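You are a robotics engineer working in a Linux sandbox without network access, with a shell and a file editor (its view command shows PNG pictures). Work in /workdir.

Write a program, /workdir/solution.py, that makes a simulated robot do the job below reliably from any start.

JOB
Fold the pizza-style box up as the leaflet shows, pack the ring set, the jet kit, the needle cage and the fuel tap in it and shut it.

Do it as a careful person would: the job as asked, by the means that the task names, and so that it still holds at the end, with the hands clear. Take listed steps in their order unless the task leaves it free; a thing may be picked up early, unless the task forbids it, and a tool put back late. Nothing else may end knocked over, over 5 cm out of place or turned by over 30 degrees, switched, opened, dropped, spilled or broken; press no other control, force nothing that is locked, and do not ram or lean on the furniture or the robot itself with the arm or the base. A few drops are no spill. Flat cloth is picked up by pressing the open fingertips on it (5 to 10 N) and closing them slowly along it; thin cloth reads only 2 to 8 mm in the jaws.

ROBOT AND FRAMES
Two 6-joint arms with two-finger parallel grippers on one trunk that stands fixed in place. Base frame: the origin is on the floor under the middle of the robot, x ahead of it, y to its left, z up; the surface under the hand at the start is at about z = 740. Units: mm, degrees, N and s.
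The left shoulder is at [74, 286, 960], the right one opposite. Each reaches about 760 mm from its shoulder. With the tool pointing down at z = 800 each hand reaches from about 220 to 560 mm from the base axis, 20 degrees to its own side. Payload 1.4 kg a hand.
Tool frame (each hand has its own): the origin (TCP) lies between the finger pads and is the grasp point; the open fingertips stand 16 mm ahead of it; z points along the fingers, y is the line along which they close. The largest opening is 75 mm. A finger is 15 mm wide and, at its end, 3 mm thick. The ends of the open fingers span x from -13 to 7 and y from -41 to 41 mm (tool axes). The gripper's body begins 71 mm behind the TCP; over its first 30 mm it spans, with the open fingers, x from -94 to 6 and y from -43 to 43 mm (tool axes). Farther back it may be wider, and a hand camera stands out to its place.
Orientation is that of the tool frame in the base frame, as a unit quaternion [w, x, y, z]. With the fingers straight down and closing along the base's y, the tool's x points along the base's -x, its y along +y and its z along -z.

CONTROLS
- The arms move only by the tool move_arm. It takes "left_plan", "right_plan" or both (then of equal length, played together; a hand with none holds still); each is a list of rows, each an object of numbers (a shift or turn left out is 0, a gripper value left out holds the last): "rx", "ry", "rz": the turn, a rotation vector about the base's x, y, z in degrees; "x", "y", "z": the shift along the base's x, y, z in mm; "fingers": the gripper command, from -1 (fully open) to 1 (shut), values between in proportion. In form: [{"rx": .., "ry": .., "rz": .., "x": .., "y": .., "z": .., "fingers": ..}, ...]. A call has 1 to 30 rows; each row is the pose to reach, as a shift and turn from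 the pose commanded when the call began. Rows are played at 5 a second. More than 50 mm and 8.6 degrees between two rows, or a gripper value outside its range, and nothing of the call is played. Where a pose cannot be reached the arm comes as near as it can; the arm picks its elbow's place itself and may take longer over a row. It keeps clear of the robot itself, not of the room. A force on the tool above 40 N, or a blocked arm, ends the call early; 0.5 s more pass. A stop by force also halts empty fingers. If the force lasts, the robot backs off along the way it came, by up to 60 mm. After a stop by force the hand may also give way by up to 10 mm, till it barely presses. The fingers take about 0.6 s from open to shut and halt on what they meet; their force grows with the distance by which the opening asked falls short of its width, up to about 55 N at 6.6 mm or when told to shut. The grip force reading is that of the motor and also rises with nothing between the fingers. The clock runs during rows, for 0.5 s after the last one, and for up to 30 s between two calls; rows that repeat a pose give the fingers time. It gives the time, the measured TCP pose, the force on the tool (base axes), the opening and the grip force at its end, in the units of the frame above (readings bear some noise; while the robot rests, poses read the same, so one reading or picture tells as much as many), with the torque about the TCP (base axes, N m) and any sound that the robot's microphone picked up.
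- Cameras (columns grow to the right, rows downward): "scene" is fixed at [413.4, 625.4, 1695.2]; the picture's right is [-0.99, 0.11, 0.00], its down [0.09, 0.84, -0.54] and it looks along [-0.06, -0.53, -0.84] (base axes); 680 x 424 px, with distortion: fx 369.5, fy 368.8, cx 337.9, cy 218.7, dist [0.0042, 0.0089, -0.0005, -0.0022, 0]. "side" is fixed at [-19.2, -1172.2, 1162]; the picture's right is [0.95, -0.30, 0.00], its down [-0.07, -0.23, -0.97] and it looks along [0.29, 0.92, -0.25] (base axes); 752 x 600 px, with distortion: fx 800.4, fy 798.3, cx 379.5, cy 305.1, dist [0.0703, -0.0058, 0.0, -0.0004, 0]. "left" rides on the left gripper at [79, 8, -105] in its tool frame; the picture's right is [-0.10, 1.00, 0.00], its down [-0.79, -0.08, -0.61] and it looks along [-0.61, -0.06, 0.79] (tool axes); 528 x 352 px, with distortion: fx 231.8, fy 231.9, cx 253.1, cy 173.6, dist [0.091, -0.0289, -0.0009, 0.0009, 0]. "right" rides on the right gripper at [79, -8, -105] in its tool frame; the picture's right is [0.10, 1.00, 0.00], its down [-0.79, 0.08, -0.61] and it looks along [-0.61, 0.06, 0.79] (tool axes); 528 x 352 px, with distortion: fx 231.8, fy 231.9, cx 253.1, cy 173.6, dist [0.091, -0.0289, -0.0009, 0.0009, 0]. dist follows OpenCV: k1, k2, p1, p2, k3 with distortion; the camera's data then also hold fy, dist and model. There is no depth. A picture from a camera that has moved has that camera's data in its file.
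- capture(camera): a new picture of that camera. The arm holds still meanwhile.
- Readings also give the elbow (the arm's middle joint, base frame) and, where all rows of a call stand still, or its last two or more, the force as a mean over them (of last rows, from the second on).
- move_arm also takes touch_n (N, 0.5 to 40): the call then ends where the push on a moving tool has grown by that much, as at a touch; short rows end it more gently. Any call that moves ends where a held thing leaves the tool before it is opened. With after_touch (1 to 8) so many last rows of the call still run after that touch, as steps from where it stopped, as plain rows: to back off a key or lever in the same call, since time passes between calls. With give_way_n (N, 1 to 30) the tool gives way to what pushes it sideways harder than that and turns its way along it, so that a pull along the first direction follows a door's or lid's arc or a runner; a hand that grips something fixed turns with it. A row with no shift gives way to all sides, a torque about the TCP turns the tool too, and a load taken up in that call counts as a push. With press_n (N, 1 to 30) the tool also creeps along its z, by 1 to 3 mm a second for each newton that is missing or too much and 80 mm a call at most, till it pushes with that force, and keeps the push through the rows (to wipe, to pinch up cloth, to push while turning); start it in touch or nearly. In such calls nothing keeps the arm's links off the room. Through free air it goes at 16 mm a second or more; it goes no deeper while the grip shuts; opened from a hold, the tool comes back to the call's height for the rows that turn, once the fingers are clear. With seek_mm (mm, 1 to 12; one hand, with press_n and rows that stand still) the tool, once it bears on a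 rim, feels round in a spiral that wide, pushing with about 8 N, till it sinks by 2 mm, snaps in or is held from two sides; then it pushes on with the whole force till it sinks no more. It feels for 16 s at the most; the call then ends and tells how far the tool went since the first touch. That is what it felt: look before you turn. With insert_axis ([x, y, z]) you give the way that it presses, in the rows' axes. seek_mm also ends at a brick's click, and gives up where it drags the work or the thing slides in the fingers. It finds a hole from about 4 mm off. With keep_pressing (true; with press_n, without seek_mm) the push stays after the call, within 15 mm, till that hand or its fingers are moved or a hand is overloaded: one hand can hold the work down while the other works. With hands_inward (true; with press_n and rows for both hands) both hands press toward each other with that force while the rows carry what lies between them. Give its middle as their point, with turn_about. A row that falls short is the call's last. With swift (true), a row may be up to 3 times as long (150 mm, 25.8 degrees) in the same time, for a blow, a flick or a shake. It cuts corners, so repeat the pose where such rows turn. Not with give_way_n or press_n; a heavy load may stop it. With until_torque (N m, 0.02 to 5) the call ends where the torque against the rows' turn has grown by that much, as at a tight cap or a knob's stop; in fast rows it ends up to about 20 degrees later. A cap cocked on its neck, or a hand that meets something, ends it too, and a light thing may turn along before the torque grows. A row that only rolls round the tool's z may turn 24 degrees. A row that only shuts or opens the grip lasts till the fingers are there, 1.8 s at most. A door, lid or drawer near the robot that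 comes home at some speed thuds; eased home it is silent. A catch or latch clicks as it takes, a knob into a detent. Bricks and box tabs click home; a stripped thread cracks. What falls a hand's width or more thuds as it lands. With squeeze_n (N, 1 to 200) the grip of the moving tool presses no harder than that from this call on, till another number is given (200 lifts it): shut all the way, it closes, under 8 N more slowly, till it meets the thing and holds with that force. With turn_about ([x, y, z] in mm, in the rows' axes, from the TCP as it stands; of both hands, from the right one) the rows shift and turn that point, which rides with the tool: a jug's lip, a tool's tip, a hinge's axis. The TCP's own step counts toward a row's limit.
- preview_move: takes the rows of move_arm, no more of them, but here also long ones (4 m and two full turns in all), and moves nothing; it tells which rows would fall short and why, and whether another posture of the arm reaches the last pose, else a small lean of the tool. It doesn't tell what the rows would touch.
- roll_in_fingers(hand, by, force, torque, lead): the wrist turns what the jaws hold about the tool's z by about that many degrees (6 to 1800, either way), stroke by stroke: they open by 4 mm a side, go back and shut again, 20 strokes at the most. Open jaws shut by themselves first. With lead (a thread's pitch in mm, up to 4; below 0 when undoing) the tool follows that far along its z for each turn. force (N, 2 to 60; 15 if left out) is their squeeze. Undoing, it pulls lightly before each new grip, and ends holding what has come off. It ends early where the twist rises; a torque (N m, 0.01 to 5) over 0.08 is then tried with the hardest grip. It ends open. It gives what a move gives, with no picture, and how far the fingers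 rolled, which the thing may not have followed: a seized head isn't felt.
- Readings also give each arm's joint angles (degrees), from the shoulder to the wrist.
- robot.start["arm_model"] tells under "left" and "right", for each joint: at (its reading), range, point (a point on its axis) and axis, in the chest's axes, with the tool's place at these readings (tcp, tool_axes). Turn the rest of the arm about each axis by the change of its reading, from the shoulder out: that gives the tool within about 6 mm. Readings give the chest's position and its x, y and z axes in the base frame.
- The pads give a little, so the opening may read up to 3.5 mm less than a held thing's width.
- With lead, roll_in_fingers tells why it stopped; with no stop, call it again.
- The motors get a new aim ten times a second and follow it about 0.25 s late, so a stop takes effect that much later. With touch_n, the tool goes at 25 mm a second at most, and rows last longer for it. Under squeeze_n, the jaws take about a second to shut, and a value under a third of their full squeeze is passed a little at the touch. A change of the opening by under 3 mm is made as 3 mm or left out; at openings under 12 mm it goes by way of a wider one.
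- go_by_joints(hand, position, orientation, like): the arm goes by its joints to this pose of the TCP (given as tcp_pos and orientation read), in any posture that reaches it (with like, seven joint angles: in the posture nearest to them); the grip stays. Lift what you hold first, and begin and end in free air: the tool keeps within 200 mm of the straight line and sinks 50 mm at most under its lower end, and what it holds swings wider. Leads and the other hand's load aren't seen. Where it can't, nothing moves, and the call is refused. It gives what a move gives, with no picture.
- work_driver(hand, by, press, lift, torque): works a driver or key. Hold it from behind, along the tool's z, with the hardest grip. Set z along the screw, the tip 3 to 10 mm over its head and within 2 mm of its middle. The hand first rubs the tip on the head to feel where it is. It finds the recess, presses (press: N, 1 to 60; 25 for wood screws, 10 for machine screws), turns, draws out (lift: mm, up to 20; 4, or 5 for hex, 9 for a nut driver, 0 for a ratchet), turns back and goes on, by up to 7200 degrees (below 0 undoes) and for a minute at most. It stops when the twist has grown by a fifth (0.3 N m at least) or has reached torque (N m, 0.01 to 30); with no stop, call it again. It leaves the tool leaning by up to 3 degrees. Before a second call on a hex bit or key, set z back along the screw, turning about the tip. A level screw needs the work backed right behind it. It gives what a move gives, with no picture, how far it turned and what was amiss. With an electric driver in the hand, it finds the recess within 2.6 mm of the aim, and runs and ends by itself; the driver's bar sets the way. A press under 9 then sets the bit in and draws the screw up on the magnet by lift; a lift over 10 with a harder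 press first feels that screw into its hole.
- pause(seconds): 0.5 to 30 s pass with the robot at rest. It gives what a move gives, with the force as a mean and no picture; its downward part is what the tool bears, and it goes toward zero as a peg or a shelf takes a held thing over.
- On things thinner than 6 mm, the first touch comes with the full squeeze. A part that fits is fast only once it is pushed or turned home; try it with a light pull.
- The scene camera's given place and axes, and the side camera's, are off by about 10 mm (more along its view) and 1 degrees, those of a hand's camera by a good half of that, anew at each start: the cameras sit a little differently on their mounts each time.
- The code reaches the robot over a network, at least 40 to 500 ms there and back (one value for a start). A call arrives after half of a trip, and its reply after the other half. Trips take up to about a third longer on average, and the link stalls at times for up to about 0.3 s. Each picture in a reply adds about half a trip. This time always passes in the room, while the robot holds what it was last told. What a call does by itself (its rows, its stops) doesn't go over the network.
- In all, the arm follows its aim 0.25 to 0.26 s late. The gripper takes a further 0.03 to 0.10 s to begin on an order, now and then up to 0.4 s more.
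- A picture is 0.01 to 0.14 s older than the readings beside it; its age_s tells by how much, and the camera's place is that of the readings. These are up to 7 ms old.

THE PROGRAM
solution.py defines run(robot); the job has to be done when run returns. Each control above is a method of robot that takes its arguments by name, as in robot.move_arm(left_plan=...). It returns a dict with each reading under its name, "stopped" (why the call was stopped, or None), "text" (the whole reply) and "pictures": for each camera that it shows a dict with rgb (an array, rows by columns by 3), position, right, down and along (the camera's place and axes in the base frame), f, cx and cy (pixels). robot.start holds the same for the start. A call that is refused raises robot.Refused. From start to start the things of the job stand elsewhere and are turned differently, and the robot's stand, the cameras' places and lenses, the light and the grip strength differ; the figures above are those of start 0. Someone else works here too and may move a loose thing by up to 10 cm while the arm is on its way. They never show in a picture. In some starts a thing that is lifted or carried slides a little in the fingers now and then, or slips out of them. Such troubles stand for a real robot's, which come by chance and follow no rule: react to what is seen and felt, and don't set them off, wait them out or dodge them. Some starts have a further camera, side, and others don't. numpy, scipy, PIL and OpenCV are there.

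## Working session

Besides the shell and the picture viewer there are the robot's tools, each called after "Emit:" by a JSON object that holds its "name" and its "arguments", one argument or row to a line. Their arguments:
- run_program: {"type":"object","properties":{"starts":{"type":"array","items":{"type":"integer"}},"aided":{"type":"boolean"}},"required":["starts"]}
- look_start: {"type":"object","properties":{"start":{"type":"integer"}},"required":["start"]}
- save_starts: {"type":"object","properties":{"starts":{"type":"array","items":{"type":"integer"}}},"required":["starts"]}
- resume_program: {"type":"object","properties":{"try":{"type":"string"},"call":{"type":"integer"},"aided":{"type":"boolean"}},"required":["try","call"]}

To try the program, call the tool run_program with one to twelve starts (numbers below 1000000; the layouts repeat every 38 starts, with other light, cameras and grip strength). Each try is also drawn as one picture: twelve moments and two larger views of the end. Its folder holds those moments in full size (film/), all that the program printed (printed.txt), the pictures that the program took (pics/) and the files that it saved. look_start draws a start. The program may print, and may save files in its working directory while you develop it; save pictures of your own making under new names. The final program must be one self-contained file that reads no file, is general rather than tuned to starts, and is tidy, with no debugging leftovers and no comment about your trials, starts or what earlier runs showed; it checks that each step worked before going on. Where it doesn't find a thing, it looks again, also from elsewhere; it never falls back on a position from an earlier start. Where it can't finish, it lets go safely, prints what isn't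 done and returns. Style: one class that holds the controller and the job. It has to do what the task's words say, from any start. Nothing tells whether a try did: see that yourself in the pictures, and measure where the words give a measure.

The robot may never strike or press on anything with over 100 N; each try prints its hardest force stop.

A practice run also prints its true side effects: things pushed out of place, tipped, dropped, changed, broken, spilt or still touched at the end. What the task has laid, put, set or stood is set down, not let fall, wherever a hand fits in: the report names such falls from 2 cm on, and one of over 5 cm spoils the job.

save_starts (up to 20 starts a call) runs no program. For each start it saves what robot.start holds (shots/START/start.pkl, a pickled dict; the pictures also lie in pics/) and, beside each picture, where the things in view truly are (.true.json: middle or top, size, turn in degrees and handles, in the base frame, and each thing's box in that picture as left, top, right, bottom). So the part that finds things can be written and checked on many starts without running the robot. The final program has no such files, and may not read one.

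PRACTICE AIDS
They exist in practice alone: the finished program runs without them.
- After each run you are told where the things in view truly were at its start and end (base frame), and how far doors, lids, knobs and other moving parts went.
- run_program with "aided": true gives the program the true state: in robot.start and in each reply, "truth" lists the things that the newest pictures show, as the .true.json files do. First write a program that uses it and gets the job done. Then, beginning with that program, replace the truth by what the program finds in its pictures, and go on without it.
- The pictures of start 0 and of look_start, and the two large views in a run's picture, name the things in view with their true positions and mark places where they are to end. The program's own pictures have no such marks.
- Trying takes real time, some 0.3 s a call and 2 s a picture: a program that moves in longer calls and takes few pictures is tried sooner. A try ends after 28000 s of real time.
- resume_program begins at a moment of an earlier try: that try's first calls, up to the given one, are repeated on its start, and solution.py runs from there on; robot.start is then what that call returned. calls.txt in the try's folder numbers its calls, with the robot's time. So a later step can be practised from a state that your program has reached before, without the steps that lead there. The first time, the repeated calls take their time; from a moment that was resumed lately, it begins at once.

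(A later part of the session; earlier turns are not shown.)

Emit:
{"name": "run_program", "arguments": {
  "starts": [200,201,202,203,204,205,206,207,208,209,210,211],
  "aided": true
}}

```text
start 200: the program ran to its end; ended at 884 s after 425 calls; force stops 1, the hardest at 40 N; side effects: none; picture: runs/085_start200/film.png
truly, at the start (base frame, mm): pizza-style box middle [413.0, 180.0, 741.0], turned 17.0 degrees; ring set middle [240.0, 0.0, 749.0], turned 167.0 degrees; pizza-style box inside top [412.0, 181.0, 743.0], turned 17.0 degrees; jet kit middle [347.0, -179.0, 750.0], turned -165.0 degrees; needle cage middle [428.0, -259.0, 750.0], turned -121.0 degrees; fuel tap middle [352.0, -63.0, 750.0], turned 169.0 degrees; pizza-style box left front ear middle [341.0, 35.0, 741.0], turned to -0.0 degrees (shut 90.0, open 0.0); pizza-style box left side middle [306.0, 147.0, 741.0], turned to 0.0 degrees (shut 90.0, open 0.0); pizza-style box front wall middle [447.0, 69.0, 741.0], turned to -0.0 degrees (shut 90.0, open 0.0); pizza-style box inner wall middle [464.0, 16.0, 741.0], turned to 0.0 degrees (shut 90.0, open 0.0); pizza-style box left back ear middle [272.0, 257.0, 741.0], turned to 0.0 degrees (shut 90.0, open 0.0); pizza-style box wall top middle [455.0, 42.0, 741.0], turned to -0.0 degrees (shut 90.0, open 0.0); pizza-style box back wall middle [378.0, 291.0, 741.0], turned to -0.0 degrees (shut 90.0, open 0.0); pizza-style box right front ear middle [553.0, 100.0, 741.0], turned to -0.0 degrees (shut 90.0, open 0.0); pizza-style box right side middle [519.0, 213.0, 741.0], turned to 0.0 degrees (shut 90.0, open 0.0); pizza-style box left lid wing middle [248.0, 370.0, 741.0], turned to 0.0 degrees (shut 90.0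, open 0.0)
truly, at the end (base frame, mm): pizza-style box middle [386.0, 5.0, 741.0], turned -8.0 degrees; ring set middle [362.0, 48.0, 752.0], turned 84.0 degrees; pizza-style box inside top [386.0, 7.0, 743.0], turned -8.0 degrees; jet kit middle [352.0, -14.0, 753.0], turned -99.0 degrees; needle cage middle [430.0, 44.0, 753.0], turned -98.0 degrees; fuel tap middle [414.0, -27.0, 753.0], turned -98.0 degrees; pizza-style box left back ear middle [340.0, 101.0, 766.0], turned to 90.3 degrees (shut 90.0, open 0.0); pizza-style box back wall middle [399.0, 96.0, 766.0], turned to 89.9 degrees (shut 90.0, open 0.0); pizza-style box wall top middle [373.0, -82.0, 791.0], turned to 88.6 degrees (shut 90.0, open 0.0); pizza-style box front wall middle [373.0, -85.0, 766.0], turned to 89.4 degrees (shut 90.0, open 0.0); pizza-style box left front ear middle [316.0, -74.0, 766.0], turned to 89.6 degrees (shut 90.0, open 0.0); pizza-style box inner wall middle [374.0, -78.0, 767.0], turned to 90.6 degrees (shut 90.0, open 0.0); pizza-style box lid flap middle [374.0, -75.0, 764.0], turned to 87.8 degrees (shut 90.0, open 0.0); pizza-style box right front ear middle [430.0, -90.0, 766.0], turned to 89.6 degrees (shut 90.0, open 0.0); pizza-style box right back ear middle [457.0, 84.0, 766.0], turned to 89.7 degrees (shut 90.0, open 0.0); pizza-style box left lid wing middle [304.0, 20.0, 768.0], turned to 87.9 degrees (shut 90.0, open 0.0)
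truly, parts that move: pizza-style box left front ear turns from 90 (shut) to 0 (open) degrees: -0 at the start, -11.3 to 142.6 on the way, 89.6 at the end; pizza-style box left side turns from 90 (shut) to 0 (open) degrees: 0 at the start, 0 to 140.1 on the way, 89.5 at the end; pizza-style box front wall turns from 90 (shut) to 0 (open) degrees: -0 at the start, -0.3 to 90.7 on the way, 89.4 at the end; pizza-style box inner wall turns from 90 (shut) to 0 (open) degrees: 0 at the start, 0 to 124.4 on the way, 90.6 at the end; pizza-style box left back ear turns from 90 (shut) to 0 (open) degrees: 0 at the start, -11.2 to 165.6 on the way, 90.3 at the end; pizza-style box wall top turns from 90 (shut) to 0 (open) degrees: -0 at the start, -0 to 91.3 on the way, 88.6 at the end; pizza-style box back wall turns from 90 (shut) to 0 (open) degrees: -0 at the start, -1 to 90.5 on the way, 89.9 at the end; pizza-style box right front ear turns from 90 (shut) to 0 (open) degrees: -0 at the start, -11.1 to 142.6 on the way, 89.6 at the end

start 201: the program ran to its end; ended at 1007 s after 418 calls; force stops 3, the hardest at 40 N; side effects: none; picture: runs/085_start201/film.png
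truly, at the start (base frame, mm): pizza-style box middle [389.0, 179.0, 741.0], turned -1.0 degrees; ring set middle [436.0, -311.0, 749.0], turned -117.0 degrees; pizza-style box inside top [389.0, 181.0, 743.0], turned -1.0 degrees; jet kit middle [338.0, -272.0, 750.0], turned 138.0 degrees; needle cage middle [643.0, -282.0, 750.0], turned 1.0 degrees; fuel tap middle [559.0, -74.0, 750.0], turned 9.0 degrees; pizza-style box left front ear middle [276.0, 64.0, 741.0], turned to -0.0 degrees (shut 90.0, open 0.0); pizza-style box front wall middle [387.0, 63.0, 741.0], turned to -0.0 degrees (shut 90.0, open 0.0); pizza-style box wall top middle [386.0, 35.0, 741.0], turned to -0.0 degrees (shut 90.0, open 0.0); pizza-style box inner wall middle [385.0, 8.0, 741.0], turned to 0.0 degrees (shut 90.0, open 0.0); pizza-style box left side middle [278.0, 182.0, 741.0], turned to 0.0 degrees (shut 90.0, open 0.0); pizza-style box right front ear middle [498.0, 59.0, 741.0], turned to -0.0 degrees (shut 90.0, open 0.0); pizza-style box right side middle [500.0, 177.0, 741.0], turned to 0.0 degrees (shut 90.0, open 0.0); pizza-style box left back ear middle [281.0, 297.0, 741.0], turned to 0.0 degrees (shut 90.0, open 0.0); pizza-style box back wall middle [392.0, 295.0, 741.0], turned to -0.0 degrees (shut 90.0, open 0.0); pizza-style box right back ear middle [503.0, 292.0, 741.0], turned to 0.0 degrees (shut 90.0, open 0.0)
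truly, at the end (base frame, mm): pizza-style box middle [386.0, 12.0, 741.0], turned -6.0 degrees; ring set middle [363.0, 59.0, 752.0], turned -6.0 degrees; pizza-style box inside top [387.0, 14.0, 743.0], turned -6.0 degrees; jet kit middle [350.0, -10.0, 753.0], turned -95.0 degrees; needle cage middle [427.0, 55.0, 753.0], turned 84.0 degrees; fuel tap middle [419.0, -10.0, 753.0], turned 83.0 degrees; pizza-style box left back ear middle [337.0, 107.0, 766.0], turned to 89.4 degrees (shut 90.0, open 0.0); pizza-style box wall top middle [377.0, -76.0, 791.0], turned to 88.4 degrees (shut 90.0, open 0.0); pizza-style box back wall middle [397.0, 105.0, 766.0], turned to 87.4 degrees (shut 90.0, open 0.0); pizza-style box front wall middle [376.0, -79.0, 766.0], turned to 89.4 degrees (shut 90.0, open 0.0); pizza-style box left front ear middle [320.0, -69.0, 766.0], turned to 89.6 degrees (shut 90.0, open 0.0); pizza-style box inner wall middle [377.0, -72.0, 767.0], turned to 90.8 degrees (shut 90.0, open 0.0); pizza-style box lid flap middle [378.0, -67.0, 770.0], turned to 86.9 degrees (shut 90.0, open 0.0); pizza-style box right front ear middle [434.0, -82.0, 766.0], turned to 89.6 degrees (shut 90.0, open 0.0); pizza-style box right back ear middle [455.0, 94.0, 766.0], turned to 89.4 degrees (shut 90.0, open 0.0); pizza-style box left lid wing middle [305.0, 25.0, 771.0], turned to 89.8 degrees (shut 90.0, open 0.0)
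truly, parts that move: pizza-style box left front ear turns from 90 (shut) to 0 (open) degrees: -0 at the start, -1.5 to 142.2 on the way, 89.6 at the end; pizza-style box front wall turns from 90 (shut) to 0 (open) degrees: -0 at the start, -0.3 to 90.7 on the way, 89.4 at the end; pizza-style box wall top turns from 90 (shut) to 0 (open) degrees: -0 at the start, -0.1 to 90.8 on the way, 88.4 at the end; pizza-style box inner wall turns from 90 (shut) to 0 (open) degrees: 0 at the start, -0.1 to 125.7 on the way, 90.8 at the end; pizza-style box left side turns from 90 (shut) to 0 (open) degrees: 0 at the start, 0 to 134.5 on the way, 89.1 at the end; pizza-style box right front ear turns from 90 (shut) to 0 (open) degrees: -0 at the start, -0.5 to 142.6 on the way, 89.6 at the end; pizza-style box right side turns from 90 (shut) to 0 (open) degrees: 0 at the start, 0 to 131.9 on the way, 89.8 at the end; pizza-style box left back ear turns from 90 (shut) to 0 (open) degrees: 0 at the start, -1.5 to 166.4 on the way, 89.4 at the end

start 202: the program ran to its end; ended at 916 s after 390 calls; force stops 2, the hardest at 40 N; side effects: none; picture: runs/085_start202/film.png
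truly, at the start (base frame, mm): pizza-style box middle [408.0, 90.0, 741.0], turned -20.0 degrees; ring set middle [275.0, -259.0, 749.0], turned -60.0 degrees; pizza-style box inside top [409.0, 91.0, 743.0], turned -20.0 degrees; jet kit middle [475.0, -277.0, 750.0], turned 69.0 degrees; needle cage middle [561.0, -107.0, 750.0], turned -135.0 degrees; fuel tap middle [369.0, -255.0, 750.0], turned -61.0 degrees; pizza-style box left front ear middle [264.0, 18.0, 741.0], turned to -0.0 degrees (shut 90.0, open 0.0); pizza-style box left side middle [304.0, 128.0, 741.0], turned to 0.0 degrees (shut 90.0, open 0.0); pizza-style box front wall middle [368.0, -20.0, 741.0], turned to -0.0 degrees (shut 90.0, open 0.0); pizza-style box wall top middle [359.0, -46.0, 741.0], turned to -0.0 degrees (shut 90.0, open 0.0); pizza-style box inner wall middle [349.0, -71.0, 741.0], turned to 0.0 degrees (shut 90.0, open 0.0); pizza-style box left back ear middle [344.0, 236.0, 741.0], turned to 0.0 degrees (shut 90.0, open 0.0); pizza-style box back wall middle [448.0, 199.0, 741.0], turned to -0.0 degrees (shut 90.0, open 0.0); pizza-style box right front ear middle [472.0, -59.0, 741.0], turned to -0.0 degrees (shut 90.0, open 0.0); pizza-style box right side middle [513.0, 51.0, 741.0], turned to 0.0 degrees (shut 90.0, open 0.0); pizza-style box right back ear middle [552.0, 160.0, 741.0], turned to 0.0 degrees (shut 90.0, open 0.0)
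truly, at the end (base frame, mm): pizza-style box middle [392.0, 4.0, 741.0], turned -5.0 degrees; ring set middle [367.0, 49.0, 752.0], turned 85.0 degrees; pizza-style box inside top [392.0, 5.0, 743.0], turned -5.0 degrees; jet kit middle [356.0, -21.0, 753.0], turned 84.0 degrees; needle cage middle [436.0, 47.0, 753.0], turned -95.0 degrees; fuel tap middle [424.0, -22.0, 753.0], turned 85.0 degrees; pizza-style box left back ear middle [341.0, 96.0, 766.0], turned to 91.4 degrees (shut 90.0, open 0.0); pizza-style box back wall middle [400.0, 95.0, 766.0], turned to 90.3 degrees (shut 90.0, open 0.0); pizza-style box wall top middle [384.0, -85.0, 791.0], turned to 90.3 degrees (shut 90.0, open 0.0); pizza-style box left front ear middle [327.0, -79.0, 766.0], turned to 89.6 degrees (shut 90.0, open 0.0); pizza-style box front wall middle [384.0, -88.0, 766.0], turned to 89.4 degrees (shut 90.0, open 0.0); pizza-style box inner wall middle [384.0, -81.0, 766.0], turned to 88.9 degrees (shut 90.0, open 0.0); pizza-style box lid flap middle [384.0, -77.0, 765.0], turned to 88.6 degrees (shut 90.0, open 0.0); pizza-style box right front ear middle [441.0, -90.0, 766.0], turned to 89.6 degrees (shut 90.0, open 0.0); pizza-style box right back ear middle [459.0, 86.0, 766.0], turned to 89.8 degrees (shut 90.0, open 0.0); pizza-style box left lid wing middle [310.0, 13.0, 768.0], turned to 87.9 degrees (shut 90.0, open 0.0)
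truly, parts that move: pizza-style box left front ear turns from 90 (shut) to 0 (open) degrees: -0 at the start, -3.9 to 142.3 on the way, 89.6 at the end; pizza-style box left side turns from 90 (shut) to 0 (open) degrees: 0 at the start, 0 to 136.5 on the way, 89.6 at the end; pizza-style box front wall turns from 90 (shut) to 0 (open) degrees: -0 at the start, -0.2 to 90.7 on the way, 89.4 at the end; pizza-style box wall top turns from 90 (shut) to 0 (open) degrees: -0 at the start, -0 to 92.2 on the way, 90.3 at the end; pizza-style box inner wall turns from 90 (shut) to 0 (open) degrees: 0 at the start, -0.1 to 124.2 on the way, 88.9 at the end; pizza-style box left back ear turns from 90 (shut) to 0 (open) degrees: 0 at the start, -3.9 to 166 on the way, 91.4 at the end; pizza-style box back wall turns from 90 (shut) to 0 (open) degrees: -0 at the start, -1.7 to 90.6 on the way, 90.3 at the end; pizza-style box right front ear turns from 90 (shut) to 0 (open) degrees: -0 at the start, -6.1 to 143.2 on the way, 89.6 at the end

start 203: the program ran to its end; ended at 864 s after 406 calls; force stops 2, the hardest at 40 N; side effects: none; picture: runs/085_start203/film.png
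truly, at the start (base frame, mm): pizza-style box middle [330.0, 135.0, 741.0], turned 14.0 degrees; ring set middle [429.0, -180.0, 749.0], turned -146.0 degrees; pizza-style box inside top [330.0, 137.0, 743.0], turned 14.0 degrees; jet kit middle [225.0, -418.0, 750.0], turned -115.0 degrees; needle cage middle [349.0, -238.0, 750.0], turned 16.0 degrees; fuel tap middle [335.0, -348.0, 750.0], turned 36.0 degrees; pizza-style box left front ear middle [250.0, -5.0, 741.0], turned to -0.0 degrees (shut 90.0, open 0.0); pizza-style box front wall middle [357.0, 22.0, 741.0], turned to -0.0 degrees (shut 90.0, open 0.0); pizza-style box wall top middle [364.0, -5.0, 741.0], turned to -0.0 degrees (shut 90.0, open 0.0); pizza-style box inner wall middle [370.0, -32.0, 741.0], turned to 0.0 degrees (shut 90.0, open 0.0); pizza-style box left side middle [222.0, 109.0, 741.0], turned to 0.0 degrees (shut 90.0, open 0.0); pizza-style box right front ear middle [465.0, 47.0, 741.0], turned to -0.0 degrees (shut 90.0, open 0.0); pizza-style box right side middle [438.0, 161.0, 741.0], turned to 0.0 degrees (shut 90.0, open 0.0); pizza-style box left back ear middle [195.0, 222.0, 741.0], turned to 0.0 degrees (shut 90.0, open 0.0); pizza-style box back wall middle [303.0, 248.0, 741.0], turned to -0.0 degrees (shut 90.0, open 0.0); pizza-style box right back ear middle [411.0, 274.0, 741.0], turned to 0.0 degrees (shut 90.0, open 0.0)
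truly, at the end (base frame, mm): pizza-style box middle [378.0, 1.0, 741.0], turned -9.0 degrees; ring set middle [353.0, 48.0, 752.0], turned -101.0 degrees; jet kit middle [342.0, -17.0, 753.0], turned -96.0 degrees; needle cage middle [421.0, 41.0, 753.0], turned 81.0 degrees; fuel tap middle [407.0, -28.0, 753.0], turned 83.0 degrees; pizza-style box left back ear middle [333.0, 97.0, 766.0], turned to 91.7 degrees (shut 90.0, open 0.0); pizza-style box wall top middle [364.0, -86.0, 791.0], turned to 89.0 degrees (shut 90.0, open 0.0); pizza-style box back wall middle [392.0, 92.0, 766.0], turned to 89.2 degrees (shut 90.0, open 0.0); pizza-style box front wall middle [364.0, -89.0, 766.0], turned to 89.4 degrees (shut 90.0, open 0.0); pizza-style box left front ear middle [308.0, -77.0, 766.0], turned to 89.6 degrees (shut 90.0, open 0.0); pizza-style box inner wall middle [365.0, -82.0, 766.0], turned to 90.2 degrees (shut 90.0, open 0.0); pizza-style box lid flap middle [365.0, -78.0, 764.0], turned to 87.1 degrees (shut 90.0, open 0.0); pizza-style box right front ear middle [421.0, -95.0, 766.0], turned to 89.6 degrees (shut 90.0, open 0.0); pizza-style box right back ear middle [450.0, 79.0, 766.0], turned to 91.7 degrees (shut 90.0, open 0.0); pizza-style box left lid wing middle [297.0, 17.0, 768.0], turned to 87.9 degrees (shut 90.0, open 0.0); pizza-style box left side middle [292.0, 15.0, 766.0], turned to 89.6 degrees (shut 90.0, open 0.0)
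truly, parts that move: pizza-style box left front ear turns from 90 (shut) to 0 (open) degrees: -0 at the start, -11.1 to 142.4 on the way, 89.6 at the end; pizza-style box front wall turns from 90 (shut) to 0 (open) degrees: -0 at the start, -0.2 to 92.9 on the way, 89.4 at the end; pizza-style box wall top turns from 90 (shut) to 0 (open) degrees: -0 at the start, -0 to 91.5 on the way, 89 at the end; pizza-style box inner wall turns from 90 (shut) to 0 (open) degrees: 0 at the start, 0 to 124.6 on the way, 90.2 at the end; pizza-style box left side turns from 90 (shut) to 0 (open) degrees: 0 at the start, 0 to 140.1 on the way, 89.6 at the end; pizza-style box right front ear turns from 90 (shut) to 0 (open) degrees: -0 at the start, -6.6 to 142.2 on the way, 89.6 at the end; pizza-style box right side turns from 90 (shut) to 0 (open) degrees: 0 at the start, 0 to 136.6 on the way, 89.6 at the end; pizza-style box left back ear turns from 90 (shut) to 0 (open) degrees: 0 at the start, -11.1 to 165.2 on the way, 91.7 at the end

start 204: the program ran to its end; ended at 903 s after 363 calls; force stops 2, the hardest at 40 N; side effects: none; picture: runs/085_start204/film.png
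truly, at the start (base frame, mm): pizza-style box middle [413.0, 124.0, 741.0], turned -19.0 degrees; ring set middle [322.0, -136.0, 749.0], turned -153.0 degrees; pizza-style box inside top [414.0, 126.0, 743.0], turned -19.0 degrees; jet kit middle [599.0, -5.0, 750.0], turned -8.0 degrees; needle cage middle [470.0, -144.0, 750.0], turned 176.0 degrees; fuel tap middle [597.0, -176.0, 750.0], turned 47.0 degrees; pizza-style box inner wall middle [358.0, -38.0, 741.0], turned to 0.0 degrees (shut 90.0, open 0.0); pizza-style box left front ear middle [270.0, 49.0, 741.0], turned to -0.0 degrees (shut 90.0, open 0.0); pizza-style box wall top middle [367.0, -12.0, 741.0], turned to -0.0 degrees (shut 90.0, open 0.0); pizza-style box left side middle [308.0, 160.0, 741.0], turned to 0.0 degrees (shut 90.0, open 0.0); pizza-style box front wall middle [376.0, 14.0, 741.0], turned to -0.0 degrees (shut 90.0, open 0.0); pizza-style box right front ear middle [480.0, -23.0, 741.0], turned to -0.0 degrees (shut 90.0, open 0.0); pizza-style box left back ear middle [345.0, 269.0, 741.0], turned to 0.0 degrees (shut 90.0, open 0.0); pizza-style box back wall middle [451.0, 234.0, 741.0], turned to -0.0 degrees (shut 90.0, open 0.0); pizza-style box right side middle [518.0, 88.0, 741.0], turned to 0.0 degrees (shut 90.0, open 0.0); pizza-style box left lid wing middle [392.0, 375.0, 741.0], turned to 0.0 degrees (shut 90.0, open 0.0)
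truly, at the end (base frame, mm): pizza-style box middle [371.0, 12.0, 741.0], turned -5.0 degrees; ring set middle [348.0, 61.0, 752.0], turned 175.0 degrees; pizza-style box inside top [372.0, 13.0, 743.0], turned -5.0 degrees; jet kit middle [336.0, -8.0, 753.0], turned -95.0 degrees; needle cage middle [411.0, 53.0, 753.0], turned -95.0 degrees; fuel tap middle [403.0, -13.0, 753.0], turned 92.0 degrees; pizza-style box left back ear middle [320.0, 105.0, 766.0], turned to 89.4 degrees (shut 90.0, open 0.0); pizza-style box wall top middle [364.0, -77.0, 791.0], turned to 90.5 degrees (shut 90.0, open 0.0); pizza-style box back wall middle [379.0, 104.0, 766.0], turned to 87.4 degrees (shut 90.0, open 0.0); pizza-style box front wall middle [364.0, -80.0, 766.0], turned to 89.4 degrees (shut 90.0, open 0.0); pizza-style box left front ear middle [307.0, -72.0, 766.0], turned to 89.6 degrees (shut 90.0, open 0.0); pizza-style box inner wall middle [364.0, -73.0, 766.0], turned to 88.7 degrees (shut 90.0, open 0.0); pizza-style box lid flap middle [365.0, -68.0, 770.0], turned to 87.1 degrees (shut 90.0, open 0.0); pizza-style box right front ear middle [421.0, -81.0, 766.0], turned to 89.6 degrees (shut 90.0, open 0.0); pizza-style box right back ear middle [438.0, 95.0, 766.0], turned to 89.4 degrees (shut 90.0, open 0.0); pizza-style box left lid wing middle [289.0, 22.0, 771.0], turned to 87.9 degrees (shut 90.0, open 0.0)
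truly, parts that move: pizza-style box inner wall turns from 90 (shut) to 0 (open) degrees: 0 at the start, 0 to 124.2 on the way, 88.7 at the end; pizza-style box left front ear turns from 90 (shut) to 0 (open) degrees: -0 at the start, -7.9 to 142.5 on the way, 89.6 at the end; pizza-style box wall top turns from 90 (shut) to 0 (open) degrees: -0 at the start, -0.1 to 91.9 on the way, 90.5 at the end; pizza-style box left side turns from 90 (shut) to 0 (open) degrees: 0 at the start, 0 to 138.5 on the way, 89.6 at the end; pizza-style box front wall turns from 90 (shut) to 0 (open) degrees: -0 at the start, -0.2 to 90.7 on the way, 89.4 at the end; pizza-style box right front ear turns from 90 (shut) to 0 (open) degrees: -0 at the start, -9.7 to 142 on the way, 89.6 at the end; pizza-style box left back ear turns from 90 (shut) to 0 (open) degrees: 0 at the start, -7.9 to 166.5 on the way, 89.4 at the end; pizza-style box back wall turns from 90 (shut) to 0 (open) degrees: -0 at the start, -1 to 90.5 on the way, 87.4 at the end

start 205: the program ran to its end; ended at 964 s after 419 calls; force stops 2, the hardest at 40 N; side effects: po box right side is still touched; picture: runs/085_start205/film.png
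truly, at the start (base frame, mm): pizza-style box middle [545.0, 153.0, 741.0], turned 25.0 degrees; ring set middle [615.0, -118.0, 749.0], turned -4.0 degrees; pizza-style box inside top [544.0, 154.0, 743.0], turned 25.0 degrees; jet kit middle [454.0, -241.0, 750.0], turned -73.0 degrees; needle cage middle [433.0, -134.0, 750.0], turned 39.0 degrees; fuel tap middle [559.0, -221.0, 750.0], turned -25.0 degrees; pizza-style box left side middle [445.0, 105.0, 741.0], turned to 0.0 degrees (shut 90.0, open 0.0); pizza-style box left back ear middle [395.0, 210.0, 741.0], turned to 0.0 degrees (shut 90.0, open 0.0); pizza-style box left front ear middle [495.0, -1.0, 741.0], turned to -0.0 degrees (shut 90.0, open 0.0); pizza-style box left lid wing middle [355.0, 318.0, 741.0], turned to 0.0 degrees (shut 90.0, open 0.0); pizza-style box back wall middle [495.0, 258.0, 741.0], turned to -0.0 degrees (shut 90.0, open 0.0); pizza-style box front wall middle [595.0, 48.0, 741.0], turned to -0.0 degrees (shut 90.0, open 0.0); pizza-style box wall top middle [607.0, 22.0, 741.0], turned to -0.0 degrees (shut 90.0, open 0.0); pizza-style box lid middle [448.0, 358.0, 741.0], turned to -0.0 degrees (shut 90.0, open 0.0); pizza-style box inner wall middle [619.0, -2.0, 741.0], turned to 0.0 degrees (shut 90.0, open 0.0); pizza-style box right side middle [646.0, 200.0, 741.0], turned to 0.0 degrees (shut 90.0, open 0.0)
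truly, at the end (base frame, mm): pizza-style box middle [208.0, 138.0, 94.0], turned -156.0 degrees; ring set middle [672.0, -242.0, 749.0], turned 7.0 degrees; pizza-style box inside top [207.0, 139.0, 93.0], turned -156.0 degrees; jet kit middle [578.0, -399.0, 750.0], turned 173.0 degrees; needle cage middle [652.0, -314.0, 750.0], turned -2.0 degrees; fuel tap middle [658.0, -385.0, 750.0], turned -9.0 degrees
truly, parts that move: pizza-style box left side turns from 90 (shut) to 0 (open) degrees: 0 at the start, 0 to 135.3 on the way, 89 at the end; pizza-style box left back ear turns from 90 (shut) to 0 (open) degrees: 0 at the start, -1.8 to 166.8 on the way, 91.3 at the end; pizza-style box left front ear turns from 90 (shut) to 0 (open) degrees: -0 at the start, -1.8 to 142.8 on the way, 89.6 at the end; pizza-style box left lid wing turns from 90 (shut) to 0 (open) degrees: 0 at the start, 0 to 0 on the way, 0 at the end; pizza-style box back wall turns from 90 (shut) to 0 (open) degrees: -0 at the start, -0.7 to 0.8 on the way, -0 at the end; pizza-style box front wall turns from 90 (shut) to 0 (open) degrees: -0 at the start, -0.2 to 93.6 on the way, 89.4 at the end; pizza-style box wall top turns from 90 (shut) to 0 (open) degrees: -0 at the start, -0.1 to 90.6 on the way, 87.3 at the end; pizza-style box lid turns from 90 (shut) to 0 (open) degrees: -0 at the start, -0.4 to 0.1 on the way, 0 at the end

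start 206: the program ran to its end; ended at 859 s after 409 calls; force stops 2, the hardest at 40 N; side effects: none; picture: runs/085_start206/film.png
truly, at the start (base frame, mm): pizza-style box middle [309.0, 118.0, 741.0], turned 40.0 degrees; ring set middle [272.0, -141.0, 749.0], turned 168.0 degrees; pizza-style box inside top [308.0, 119.0, 743.0], turned 40.0 degrees; jet kit middle [284.0, -355.0, 750.0], turned 127.0 degrees; needle cage middle [275.0, -236.0, 750.0], turned 4.0 degrees; fuel tap middle [474.0, -296.0, 750.0], turned -39.0 degrees; pizza-style box left front ear middle [298.0, -43.0, 741.0], turned to -0.0 degrees (shut 90.0, open 0.0); pizza-style box left side middle [223.0, 47.0, 741.0], turned to 0.0 degrees (shut 90.0, open 0.0); pizza-style box front wall middle [383.0, 28.0, 741.0], turned to -0.0 degrees (shut 90.0, open 0.0); pizza-style box wall top middle [401.0, 7.0, 741.0], turned to -0.0 degrees (shut 90.0, open 0.0); pizza-style box inner wall middle [418.0, -14.0, 741.0], turned to -0.0 degrees (shut 90.0, open 0.0); pizza-style box left back ear middle [150.0, 136.0, 741.0], turned to 0.0 degrees (shut 90.0, open 0.0); pizza-style box right front ear middle [469.0, 98.0, 741.0], turned to -0.0 degrees (shut 90.0, open 0.0); pizza-style box back wall middle [235.0, 207.0, 741.0], turned to -0.0 degrees (shut 90.0, open 0.0); pizza-style box right side middle [394.0, 189.0, 741.0], turned to -0.0 degrees (shut 90.0, open 0.0); pizza-style box right back ear middle [321.0, 278.0, 741.0], turned to 0.0 degrees (shut 90.0, open 0.0)
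truly, at the end (base frame, mm): pizza-style box middle [355.0, 14.0, 741.0], turned -6.0 degrees; ring set middle [330.0, 59.0, 752.0], turned 174.0 degrees; pizza-style box inside top [355.0, 16.0, 743.0], turned -6.0 degrees; jet kit middle [318.0, -7.0, 753.0], turned -96.0 degrees; needle cage middle [396.0, 53.0, 753.0], turned -7.0 degrees; fuel tap middle [386.0, -9.0, 753.0], turned 84.0 degrees; pizza-style box left back ear middle [305.0, 108.0, 766.0], turned to 90.4 degrees (shut 90.0, open 0.0); pizza-style box back wall middle [365.0, 105.0, 766.0], turned to 90.3 degrees (shut 90.0, open 0.0); pizza-style box wall top middle [346.0, -74.0, 791.0], turned to 89.4 degrees (shut 90.0, open 0.0); leaflet middle [610.0, 239.0, 873.0], turned -85.0 degrees; pizza-style box front wall middle [346.0, -77.0, 766.0], turned to 89.4 degrees (shut 90.0, open 0.0); pizza-style box right back ear middle [423.0, 96.0, 766.0], turned to 90.4 degrees (shut 90.0, open 0.0); pizza-style box inner wall middle [346.0, -70.0, 766.0], turned to 89.8 degrees (shut 90.0, open 0.0); pizza-style box left front ear middle [289.0, -68.0, 766.0], turned to 89.6 degrees (shut 90.0, open 0.0); pizza-style box right front ear middle [403.0, -80.0, 766.0], turned to 89.6 degrees (shut 90.0, open 0.0); pizza-style box lid flap middle [347.0, -67.0, 764.0], turned to 88.3 degrees (shut 90.0, open 0.0)
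truly, parts that move: pizza-style box left front ear turns from 90 (shut) to 0 (open) degrees: -0 at the start, -4.6 to 142.6 on the way, 89.6 at the end; pizza-style box left side turns from 90 (shut) to 0 (open) degrees: 0 at the start, 0 to 136.9 on the way, 89.5 at the end; pizza-style box front wall turns from 90 (shut) to 0 (open) degrees: -0 at the start, -0.2 to 90.7 on the way, 89.4 at the end; pizza-style box wall top turns from 90 (shut) to 0 (open) degrees: -0 at the start, -0.1 to 91.2 on the way, 89.4 at the end; pizza-style box inner wall turns from 90 (shut) to 0 (open) degrees: -0 at the start, -0.4 to 124.5 on the way, 89.8 at the end; pizza-style box left back ear turns from 90 (shut) to 0 (open) degrees: 0 at the start, -4.6 to 165.4 on the way, 90.4 at the end; pizza-style box right front ear turns from 90 (shut) to 0 (open) degrees: -0 at the start, -2.4 to 142.7 on the way, 89.6 at the end; pizza-style box back wall turns from 90 (shut) to 0 (open) degrees: -0 at the start, -1 to 90.5 on the way, 90.3 at the end

start 207: the program ran to its end; ended at 955 s after 454 calls; force stops 2, the hardest at 40 N; side effects: none; picture: runs/085_start207/film.png
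truly, at the start (base frame, mm): pizza-style box middle [491.0, 259.0, 741.0], turned 25.0 degrees; ring set middle [432.0, -230.0, 749.0], turned 70.0 degrees; pizza-style box inside top [490.0, 261.0, 743.0], turned 25.0 degrees; jet kit middle [654.0, -24.0, 750.0], turned -87.0 degrees; needle cage middle [405.0, -73.0, 750.0], turned 97.0 degrees; fuel tap middle [551.0, -5.0, 750.0], turned -23.0 degrees; pizza-style box left side middle [390.0, 212.0, 741.0], turned to 0.0 degrees (shut 90.0, open 0.0); pizza-style box left front ear middle [440.0, 106.0, 741.0], turned to -0.0 degrees (shut 90.0, open 0.0); pizza-style box left back ear middle [341.0, 317.0, 741.0], turned to 0.0 degrees (shut 90.0, open 0.0); pizza-style box front wall middle [540.0, 154.0, 741.0], turned to -0.0 degrees (shut 90.0, open 0.0); pizza-style box wall top middle [552.0, 129.0, 741.0], turned to -0.0 degrees (shut 90.0, open 0.0); pizza-style box back wall middle [441.0, 364.0, 741.0], turned to -0.0 degrees (shut 90.0, open 0.0); pizza-style box inner wall middle [564.0, 104.0, 741.0], turned to 0.0 degrees (shut 90.0, open 0.0); pizza-style box left lid wing middle [301.0, 425.0, 741.0], turned to 0.0 degrees (shut 90.0, open 0.0); pizza-style box right side middle [591.0, 307.0, 741.0], turned to 0.0 degrees (shut 90.0, open 0.0); pizza-style box lid middle [394.0, 465.0, 741.0], turned to -0.0 degrees (shut 90.0, open 0.0)
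truly, at the end (base frame, mm): pizza-style box middle [372.0, 4.0, 741.0], turned -5.0 degrees; ring set middle [346.0, 49.0, 752.0], turned 175.0 degrees; pizza-style box inside top [372.0, 6.0, 743.0], turned -5.0 degrees; jet kit middle [337.0, -16.0, 753.0], turned -95.0 degrees; needle cage middle [414.0, 46.0, 753.0], turned 86.0 degrees; fuel tap middle [403.0, -19.0, 753.0], turned 84.0 degrees; pizza-style box wall top middle [364.0, -84.0, 791.0], turned to 89.3 degrees (shut 90.0, open 0.0); pizza-style box left back ear middle [321.0, 97.0, 766.0], turned to 91.5 degrees (shut 90.0, open 0.0); pizza-style box front wall middle [363.0, -87.0, 766.0], turned to 89.4 degrees (shut 90.0, open 0.0); pizza-style box left front ear middle [306.0, -78.0, 766.0], turned to 89.6 degrees (shut 90.0, open 0.0); pizza-style box inner wall middle [364.0, -80.0, 766.0], turned to 89.9 degrees (shut 90.0, open 0.0); pizza-style box back wall middle [380.0, 95.0, 766.0], turned to 90.5 degrees (shut 90.0, open 0.0); pizza-style box lid flap middle [364.0, -77.0, 764.0], turned to 88.6 degrees (shut 90.0, open 0.0); pizza-style box right front ear middle [421.0, -89.0, 766.0], turned to 89.6 degrees (shut 90.0, open 0.0); pizza-style box right back ear middle [439.0, 86.0, 766.0], turned to 91.5 degrees (shut 90.0, open 0.0); pizza-style box left lid wing middle [289.0, 14.0, 768.0], turned to 87.9 degrees (shut 90.0, open 0.0)
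truly, parts that move: pizza-style box left side turns from 90 (shut) to 0 (open) degrees: 0 at the start, 0 to 139.9 on the way, 89.5 at the end; pizza-style box left front ear turns from 90 (shut) to 0 (open) degrees: -0 at the start, -10.9 to 142.7 on the way, 89.6 at the end; pizza-style box left back ear turns from 90 (shut) to 0 (open) degrees: 0 at the start, -10.9 to 164.6 on the way, 91.5 at the end; pizza-style box front wall turns from 90 (shut) to 0 (open) degrees: -0 at the start, -0.2 to 90.7 on the way, 89.4 at the end; pizza-style box wall top turns from 90 (shut) to 0 (open) degrees: -0 at the start, -0.1 to 92.4 on the way, 89.3 at the end; pizza-style box back wall turns from 90 (shut) to 0 (open) degrees: -0 at the start, -1.3 to 90.6 on the way, 90.5 at the end; pizza-style box inner wall turns from 90 (shut) to 0 (open) degrees: 0 at the start, -0.1 to 123.2 on the way, 89.9 at the end; pizza-style box left lid wing turns from 90 (shut) to 0 (open) degrees: 0 at the start, 0 to 161.3 on the way, 87.9 at the end

start 208: the program ran to its end; ended at 866 s after 395 calls; force stops 1, the hardest at 40 N; side effects: none; picture: runs/085_start208/film.png
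truly, at the start (base frame, mm): pizza-style box middle [388.0, 170.0, 741.0], turned -5.0 degrees; ring set middle [293.0, -86.0, 749.0], turned 9.0 degrees; pizza-style box inside top [388.0, 171.0, 743.0], turned -5.0 degrees; jet kit middle [458.0, -331.0, 750.0], turned -95.0 degrees; needle cage middle [497.0, -252.0, 750.0], turned 159.0 degrees; fuel tap middle [385.0, -175.0, 750.0], turned 54.0 degrees; pizza-style box left front ear middle [267.0, 62.0, 741.0], turned to -0.0 degrees (shut 90.0, open 0.0); pizza-style box front wall middle [378.0, 54.0, 741.0], turned to -0.0 degrees (shut 90.0, open 0.0); pizza-style box wall top middle [375.0, 26.0, 741.0], turned to -0.0 degrees (shut 90.0, open 0.0); pizza-style box left side middle [277.0, 179.0, 741.0], turned to 0.0 degrees (shut 90.0, open 0.0); pizza-style box inner wall middle [373.0, -1.0, 741.0], turned to 0.0 degrees (shut 90.0, open 0.0); pizza-style box right front ear middle [488.0, 43.0, 741.0], turned to -0.0 degrees (shut 90.0, open 0.0); pizza-style box left back ear middle [287.0, 294.0, 741.0], turned to 0.0 degrees (shut 90.0, open 0.0); pizza-style box right side middle [498.0, 160.0, 741.0], turned to 0.0 degrees (shut 90.0, open 0.0); pizza-style box back wall middle [398.0, 285.0, 741.0], turned to -0.0 degrees (shut 90.0, open 0.0); pizza-style box right back ear middle [508.0, 275.0, 741.0], turned to 0.0 degrees (shut 90.0, open 0.0)
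truly, at the end (base frame, mm): pizza-style box middle [379.0, 6.0, 741.0], turned -6.0 degrees; ring set middle [353.0, 51.0, 752.0], turned -6.0 degrees; pizza-style box inside top [379.0, 7.0, 743.0], turned -6.0 degrees; jet kit middle [342.0, -18.0, 753.0], turned -95.0 degrees; needle cage middle [422.0, 50.0, 753.0], turned -96.0 degrees; fuel tap middle [412.0, -21.0, 753.0], turned 85.0 degrees; pizza-style box left back ear middle [329.0, 100.0, 766.0], turned to 89.4 degrees (shut 90.0, open 0.0); pizza-style box wall top middle [370.0, -82.0, 791.0], turned to 88.1 degrees (shut 90.0, open 0.0); pizza-style box back wall middle [389.0, 98.0, 766.0], turned to 87.3 degrees (shut 90.0, open 0.0); pizza-style box front wall middle [370.0, -86.0, 766.0], turned to 89.4 degrees (shut 90.0, open 0.0); pizza-style box left front ear middle [313.0, -76.0, 766.0], turned to 89.6 degrees (shut 90.0, open 0.0); pizza-style box inner wall middle [370.0, -79.0, 767.0], turned to 91.0 degrees (shut 90.0, open 0.0); pizza-style box lid flap middle [371.0, -74.0, 773.0], turned to 87.7 degrees (shut 90.0, open 0.0); pizza-style box right front ear middle [427.0, -88.0, 766.0], turned to 89.6 degrees (shut 90.0, open 0.0); pizza-style box right back ear middle [447.0, 88.0, 766.0], turned to 89.4 degrees (shut 90.0, open 0.0); pizza-style box left lid wing middle [297.0, 18.0, 773.0], turned to 88.8 degrees (shut 90.0, open 0.0)
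truly, parts that move: pizza-style box left front ear turns from 90 (shut) to 0 (open) degrees: -0 at the start, -1.1 to 143.4 on the way, 89.6 at the end; pizza-style box front wall turns from 90 (shut) to 0 (open) degrees: -0 at the start, -0.2 to 90.7 on the way, 89.4 at the end; pizza-style box wall top turns from 90 (shut) to 0 (open) degrees: -0 at the start, -0.1 to 90.6 on the way, 88.1 at the end; pizza-style box left side turns from 90 (shut) to 0 (open) degrees: 0 at the start, 0 to 134.7 on the way, 89.2 at the end; pizza-style box inner wall turns from 90 (shut) to 0 (open) degrees: 0 at the start, -0.1 to 123.8 on the way, 91 at the end; pizza-style box right front ear turns from 90 (shut) to 0 (open) degrees: -0 at the start, -9.9 to 142.3 on the way, 89.6 at the end; pizza-style box left back ear turns from 90 (shut) to 0 (open) degrees: 0 at the start, -1.1 to 165.7 on the way, 89.4 at the end; pizza-style box right side turns from 90 (shut) to 0 (open) degrees: 0 at the start, 0 to 139.6 on the way, 89.6 at the end

start 209: the program ran to its end; ended at 872 s after 419 calls; force stops 2, the hardest at 40 N; side effects: none; picture: runs/085_start209/film.png
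truly, at the start (base frame, mm): pizza-style box middle [433.0, 132.0, 741.0], turned 27.0 degrees; ring set middle [395.0, -134.0, 749.0], turned -128.0 degrees; pizza-style box inside top [433.0, 134.0, 743.0], turned 27.0 degrees; jet kit middle [422.0, -251.0, 750.0], turned 83.0 degrees; needle cage middle [558.0, -88.0, 750.0], turned -138.0 degrees; fuel tap middle [326.0, -245.0, 750.0], turned 63.0 degrees; pizza-style box left side middle [334.0, 82.0, 741.0], turned to 0.0 degrees (shut 90.0, open 0.0); pizza-style box left front ear middle [388.0, -23.0, 741.0], turned to -0.0 degrees (shut 90.0, open 0.0); pizza-style box left back ear middle [282.0, 185.0, 741.0], turned to 0.0 degrees (shut 90.0, open 0.0); pizza-style box inner wall middle [512.0, -20.0, 741.0], turned to 0.0 degrees (shut 90.0, open 0.0); pizza-style box wall top middle [499.0, 4.0, 741.0], turned to -0.0 degrees (shut 90.0, open 0.0); pizza-style box back wall middle [380.0, 236.0, 741.0], turned to -0.0 degrees (shut 90.0, open 0.0); pizza-style box front wall middle [486.0, 29.0, 741.0], turned to -0.0 degrees (shut 90.0, open 0.0); pizza-style box left lid wing middle [238.0, 291.0, 741.0], turned to 0.0 degrees (shut 90.0, open 0.0); pizza-style box lid middle [330.0, 335.0, 741.0], turned to 0.0 degrees (shut 90.0, open 0.0); pizza-style box right side middle [532.0, 183.0, 741.0], turned to 0.0 degrees (shut 90.0, open 0.0)
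truly, at the end (base frame, mm): pizza-style box middle [377.0, 18.0, 741.0], turned -7.0 degrees; ring set middle [352.0, 64.0, 752.0], turned -97.0 degrees; pizza-style box inside top [377.0, 19.0, 743.0], turned -7.0 degrees; jet kit middle [339.0, -6.0, 753.0], turned -98.0 degrees; needle cage middle [420.0, 56.0, 753.0], turned -98.0 degrees; fuel tap middle [409.0, -8.0, 753.0], turned 84.0 degrees; pizza-style box left back ear middle [329.0, 113.0, 766.0], turned to 89.4 degrees (shut 90.0, open 0.0); pizza-style box back wall middle [388.0, 110.0, 766.0], turned to 87.4 degrees (shut 90.0, open 0.0); pizza-style box wall top middle [366.0, -70.0, 791.0], turned to 88.4 degrees (shut 90.0, open 0.0); pizza-style box front wall middle [365.0, -73.0, 766.0], turned to 89.4 degrees (shut 90.0, open 0.0); pizza-style box right back ear middle [446.0, 98.0, 766.0], turned to 89.4 degrees (shut 90.0, open 0.0); pizza-style box left front ear middle [309.0, -63.0, 766.0], turned to 89.6 degrees (shut 90.0, open 0.0); pizza-style box inner wall middle [366.0, -66.0, 767.0], turned to 90.8 degrees (shut 90.0, open 0.0); pizza-style box lid flap middle [367.0, -62.0, 771.0], turned to 87.1 degrees (shut 90.0, open 0.0); pizza-style box right front ear middle [423.0, -77.0, 766.0], turned to 89.6 degrees (shut 90.0, open 0.0); pizza-style box left lid wing middle [295.0, 32.0, 771.0], turned to 87.8 degrees (shut 90.0, open 0.0)
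truly, parts that move: pizza-style box left side turns from 90 (shut) to 0 (open) degrees: 0 at the start, 0 to 135.4 on the way, 89.6 at the end; pizza-style box left front ear turns from 90 (shut) to 0 (open) degrees: -0 at the start, -1.3 to 143.2 on the way, 89.6 at the end; pizza-style box left back ear turns from 90 (shut) to 0 (open) degrees: 0 at the start, -1.2 to 165.9 on the way, 89.4 at the end; pizza-style box inner wall turns from 90 (shut) to 0 (open) degrees: 0 at the start, -0.3 to 124.1 on the way, 90.8 at the end; pizza-style box wall top turns from 90 (shut) to 0 (open) degrees: -0 at the start, -0.3 to 91.1 on the way, 88.4 at the end; pizza-style box back wall turns from 90 (shut) to 0 (open) degrees: -0 at the start, -1.1 to 90.6 on the way, 87.4 at the end; pizza-style box front wall turns from 90 (shut) to 0 (open) degrees: -0 at the start, -0.2 to 90.7 on the way, 89.4 at the end; pizza-style box left lid wing turns from 90 (shut) to 0 (open) degrees: 0 at the start, 0 to 165.1 on the way, 87.8 at the end

start 210: the program ran to its end; ended at 1152 s after 470 calls; force stops 0; side effects: none; picture: runs/085_start210/film.png
truly, at the start (base frame, mm): pizza-style box middle [479.0, 153.0, 741.0], turned 15.0 degrees; ring set middle [410.0, -213.0, 749.0], turned 93.0 degrees; pizza-style box inside top [479.0, 155.0, 743.0], turned 15.0 degrees; jet kit middle [610.0, -311.0, 750.0], turned 98.0 degrees; needle cage middle [376.0, -103.0, 750.0], turned 160.0 degrees; fuel tap middle [618.0, -175.0, 750.0], turned -34.0 degrees; pizza-style box left side middle [372.0, 124.0, 741.0], turned to 0.0 degrees (shut 90.0, open 0.0); pizza-style box left back ear middle [342.0, 235.0, 741.0], turned to 0.0 degrees (shut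 90.0, open 0.0); pizza-style box left front ear middle [403.0, 10.0, 741.0], turned to -0.0 degrees (shut 90.0, open 0.0); pizza-style box back wall middle [449.0, 265.0, 741.0], turned to -0.0 degrees (shut 90.0, open 0.0); pizza-style box front wall middle [510.0, 41.0, 741.0], turned to -0.0 degrees (shut 90.0, open 0.0); pizza-style box left lid wing middle [321.0, 349.0, 741.0], turned to 0.0 degrees (shut 90.0, open 0.0); pizza-style box wall top middle [517.0, 14.0, 741.0], turned to -0.0 degrees (shut 90.0, open 0.0); pizza-style box inner wall middle [524.0, -13.0, 741.0], turned to 0.0 degrees (shut 90.0, open 0.0); pizza-style box lid middle [419.0, 372.0, 741.0], turned to 0.0 degrees (shut 90.0, open 0.0); pizza-style box right side middle [587.0, 182.0, 741.0], turned to 0.0 degrees (shut 90.0, open 0.0)
truly, at the end (base frame, mm): pizza-style box middle [378.0, -4.0, 741.0], turned -9.0 degrees; ring set middle [356.0, 44.0, 752.0], turned 81.0 degrees; jet kit middle [336.0, -39.0, 753.0], turned -104.0 degrees; needle cage middle [421.0, 34.0, 753.0], turned -99.0 degrees; fuel tap middle [411.0, -33.0, 753.0], turned 80.0 degrees; pizza-style box left back ear middle [333.0, 93.0, 766.0], turned to 89.4 degrees (shut 90.0, open 0.0); pizza-style box back wall middle [392.0, 88.0, 766.0], turned to 87.3 degrees (shut 90.0, open 0.0); pizza-style box wall top middle [364.0, -91.0, 791.0], turned to 87.7 degrees (shut 90.0, open 0.0); pizza-style box front wall middle [364.0, -95.0, 766.0], turned to 89.4 degrees (shut 90.0, open 0.0); pizza-style box inner wall middle [365.0, -88.0, 767.0], turned to 91.5 degrees (shut 90.0, open 0.0); pizza-style box lid flap middle [366.0, -83.0, 775.0], turned to 88.1 degrees (shut 90.0, open 0.0); pizza-style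 box right front ear middle [421.0, -100.0, 766.0], turned to 89.6 degrees (shut 90.0, open 0.0); pizza-style box right back ear middle [450.0, 75.0, 766.0], turned to 89.4 degrees (shut 90.0, open 0.0); pizza-style box left lid wing middle [297.0, 12.0, 774.0], turned to 87.9 degrees (shut 90.0, open 0.0); pizza-style box left side middle [292.0, 9.0, 766.0], turned to 89.6 degrees (shut 90.0, open 0.0); pizza-style box lid middle [379.0, 3.0, 793.0], turned to 91.3 degrees (shut 90.0, open 0.0)
truly, parts that move: pizza-style box left side turns from 90 (shut) to 0 (open) degrees: 0 at the start, 0 to 138.2 on the way, 89.6 at the end; pizza-style box left back ear turns from 90 (shut) to 0 (open) degrees: 0 at the start, -7.1 to 165.6 on the way, 89.4 at the end; pizza-style box left front ear turns from 90 (shut) to 0 (open) degrees: -0 at the start, -7.1 to 143 on the way, 89.6 at the end; pizza-style box back wall turns from 90 (shut) to 0 (open) degrees: -0 at the start, -1.1 to 90.6 on the way, 87.3 at the end; pizza-style box front wall turns from 90 (shut) to 0 (open) degrees: -0 at the start, -0.2 to 94.8 on the way, 89.4 at the end; pizza-style box left lid wing turns from 90 (shut) to 0 (open) degrees: 0 at the start, 0 to 165.4 on the way, 87.9 at the end; pizza-style box wall top turns from 90 (shut) to 0 (open) degrees: -0 at the start, -0.1 to 93 on the way, 87.7 at the end; pizza-style box inner wall turns from 90 (shut) to 0 (open) degrees: 0 at the start, -0.2 to 123.9 on the way, 91.5 at the end

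start 211: the program ran to its end; ended at 925 s after 431 calls; force stops 2, the hardest at 40 N; side effects: none; picture: runs/085_start211/film.png
truly, at the start (base frame, mm): pizza-style box middle [453.0, 88.0, 741.0], turned 12.0 degrees; ring set middle [415.0, -310.0, 749.0], turned -178.0 degrees; pizza-style box inside top [453.0, 89.0, 743.0], turned 12.0 degrees; jet kit middle [517.0, -365.0, 750.0], turned -152.0 degrees; needle cage middle [547.0, -222.0, 750.0], turned -173.0 degrees; fuel tap middle [711.0, -259.0, 750.0], turned -169.0 degrees; pizza-style box left side middle [345.0, 64.0, 741.0], turned to 0.0 degrees (shut 90.0, open 0.0); pizza-style box left front ear middle [370.0, -51.0, 741.0], turned to -0.0 degrees (shut 90.0, open 0.0); pizza-style box left back ear middle [320.0, 177.0, 741.0], turned to 0.0 degrees (shut 90.0, open 0.0); pizza-style box front wall middle [478.0, -26.0, 741.0], turned to -0.0 degrees (shut 90.0, open 0.0); pizza-style box wall top middle [484.0, -53.0, 741.0], turned to -0.0 degrees (shut 90.0, open 0.0); pizza-style box back wall middle [428.0, 201.0, 741.0], turned to -0.0 degrees (shut 90.0, open 0.0); pizza-style box inner wall middle [490.0, -80.0, 741.0], turned to 0.0 degrees (shut 90.0, open 0.0); pizza-style box left lid wing middle [305.0, 291.0, 741.0], turned to 0.0 degrees (shut 90.0, open 0.0); pizza-style box right side middle [562.0, 112.0, 741.0], turned to 0.0 degrees (shut 90.0, open 0.0); pizza-style box lid middle [404.0, 310.0, 741.0], turned to 0.0 degrees (shut 90.0, open 0.0)
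truly, at the end (base frame, mm): pizza-style box middle [384.0, 8.0, 741.0], turned -6.0 degrees; ring set middle [359.0, 55.0, 752.0], turned 173.0 degrees; pizza-style box inside top [385.0, 9.0, 743.0], turned -6.0 degrees; jet kit middle [346.0, -17.0, 753.0], turned -97.0 degrees; needle cage middle [427.0, 48.0, 753.0], turned -97.0 degrees; fuel tap middle [418.0, -19.0, 753.0], turned -96.0 degrees; pizza-style box left back ear middle [335.0, 102.0, 766.0], turned to 89.4 degrees (shut 90.0, open 0.0); pizza-style box wall top middle [375.0, -80.0, 791.0], turned to 89.4 degrees (shut 90.0, open 0.0); pizza-style box back wall middle [395.0, 100.0, 766.0], turned to 87.3 degrees (shut 90.0, open 0.0); pizza-style box front wall middle [374.0, -84.0, 766.0], turned to 89.4 degrees (shut 90.0, open 0.0); pizza-style box left front ear middle [317.0, -74.0, 766.0], turned to 89.6 degrees (shut 90.0, open 0.0); pizza-style box inner wall middle [375.0, -77.0, 766.0], turned to 89.8 degrees (shut 90.0, open 0.0); pizza-style box lid flap middle [375.0, -72.0, 774.0], turned to 87.9 degrees (shut 90.0, open 0.0); pizza-style box right front ear middle [432.0, -87.0, 766.0], turned to 89.6 degrees (shut 90.0, open 0.0); pizza-style box right back ear middle [453.0, 89.0, 766.0], turned to 89.4 degrees (shut 90.0, open 0.0); pizza-style box left lid wing middle [303.0, 20.0, 773.0], turned to 87.9 degrees (shut 90.0, open 0.0)
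truly, parts that move: pizza-style box left side turns from 90 (shut) to 0 (open) degrees: 0 at the start, 0 to 137.3 on the way, 89.5 at the end; pizza-style box left front ear turns from 90 (shut) to 0 (open) degrees: -0 at the start, -5.2 to 142.4 on the way, 89.6 at the end; pizza-style box left back ear turns from 90 (shut) to 0 (open) degrees: 0 at the start, -5.2 to 165.2 on the way, 89.4 at the end; pizza-style box front wall turns from 90 (shut) to 0 (open) degrees: -0 at the start, -0.2 to 90.7 on the way, 89.4 at the end; pizza-style box wall top turns from 90 (shut) to 0 (open) degrees: -0 at the start, -0.1 to 91.3 on the way, 89.4 at the end; pizza-style box back wall turns from 90 (shut) to 0 (open) degrees: -0 at the start, -0.9 to 90.6 on the way, 87.3 at the end; pizza-style box inner wall turns from 90 (shut) to 0 (open) degrees: 0 at the start, -0.2 to 124.5 on the way, 89.8 at the end; pizza-style box left lid wing turns from 90 (shut) to 0 (open) degrees: 0 at the start, 0 to 163.4 on the way, 87.9 at the end
```

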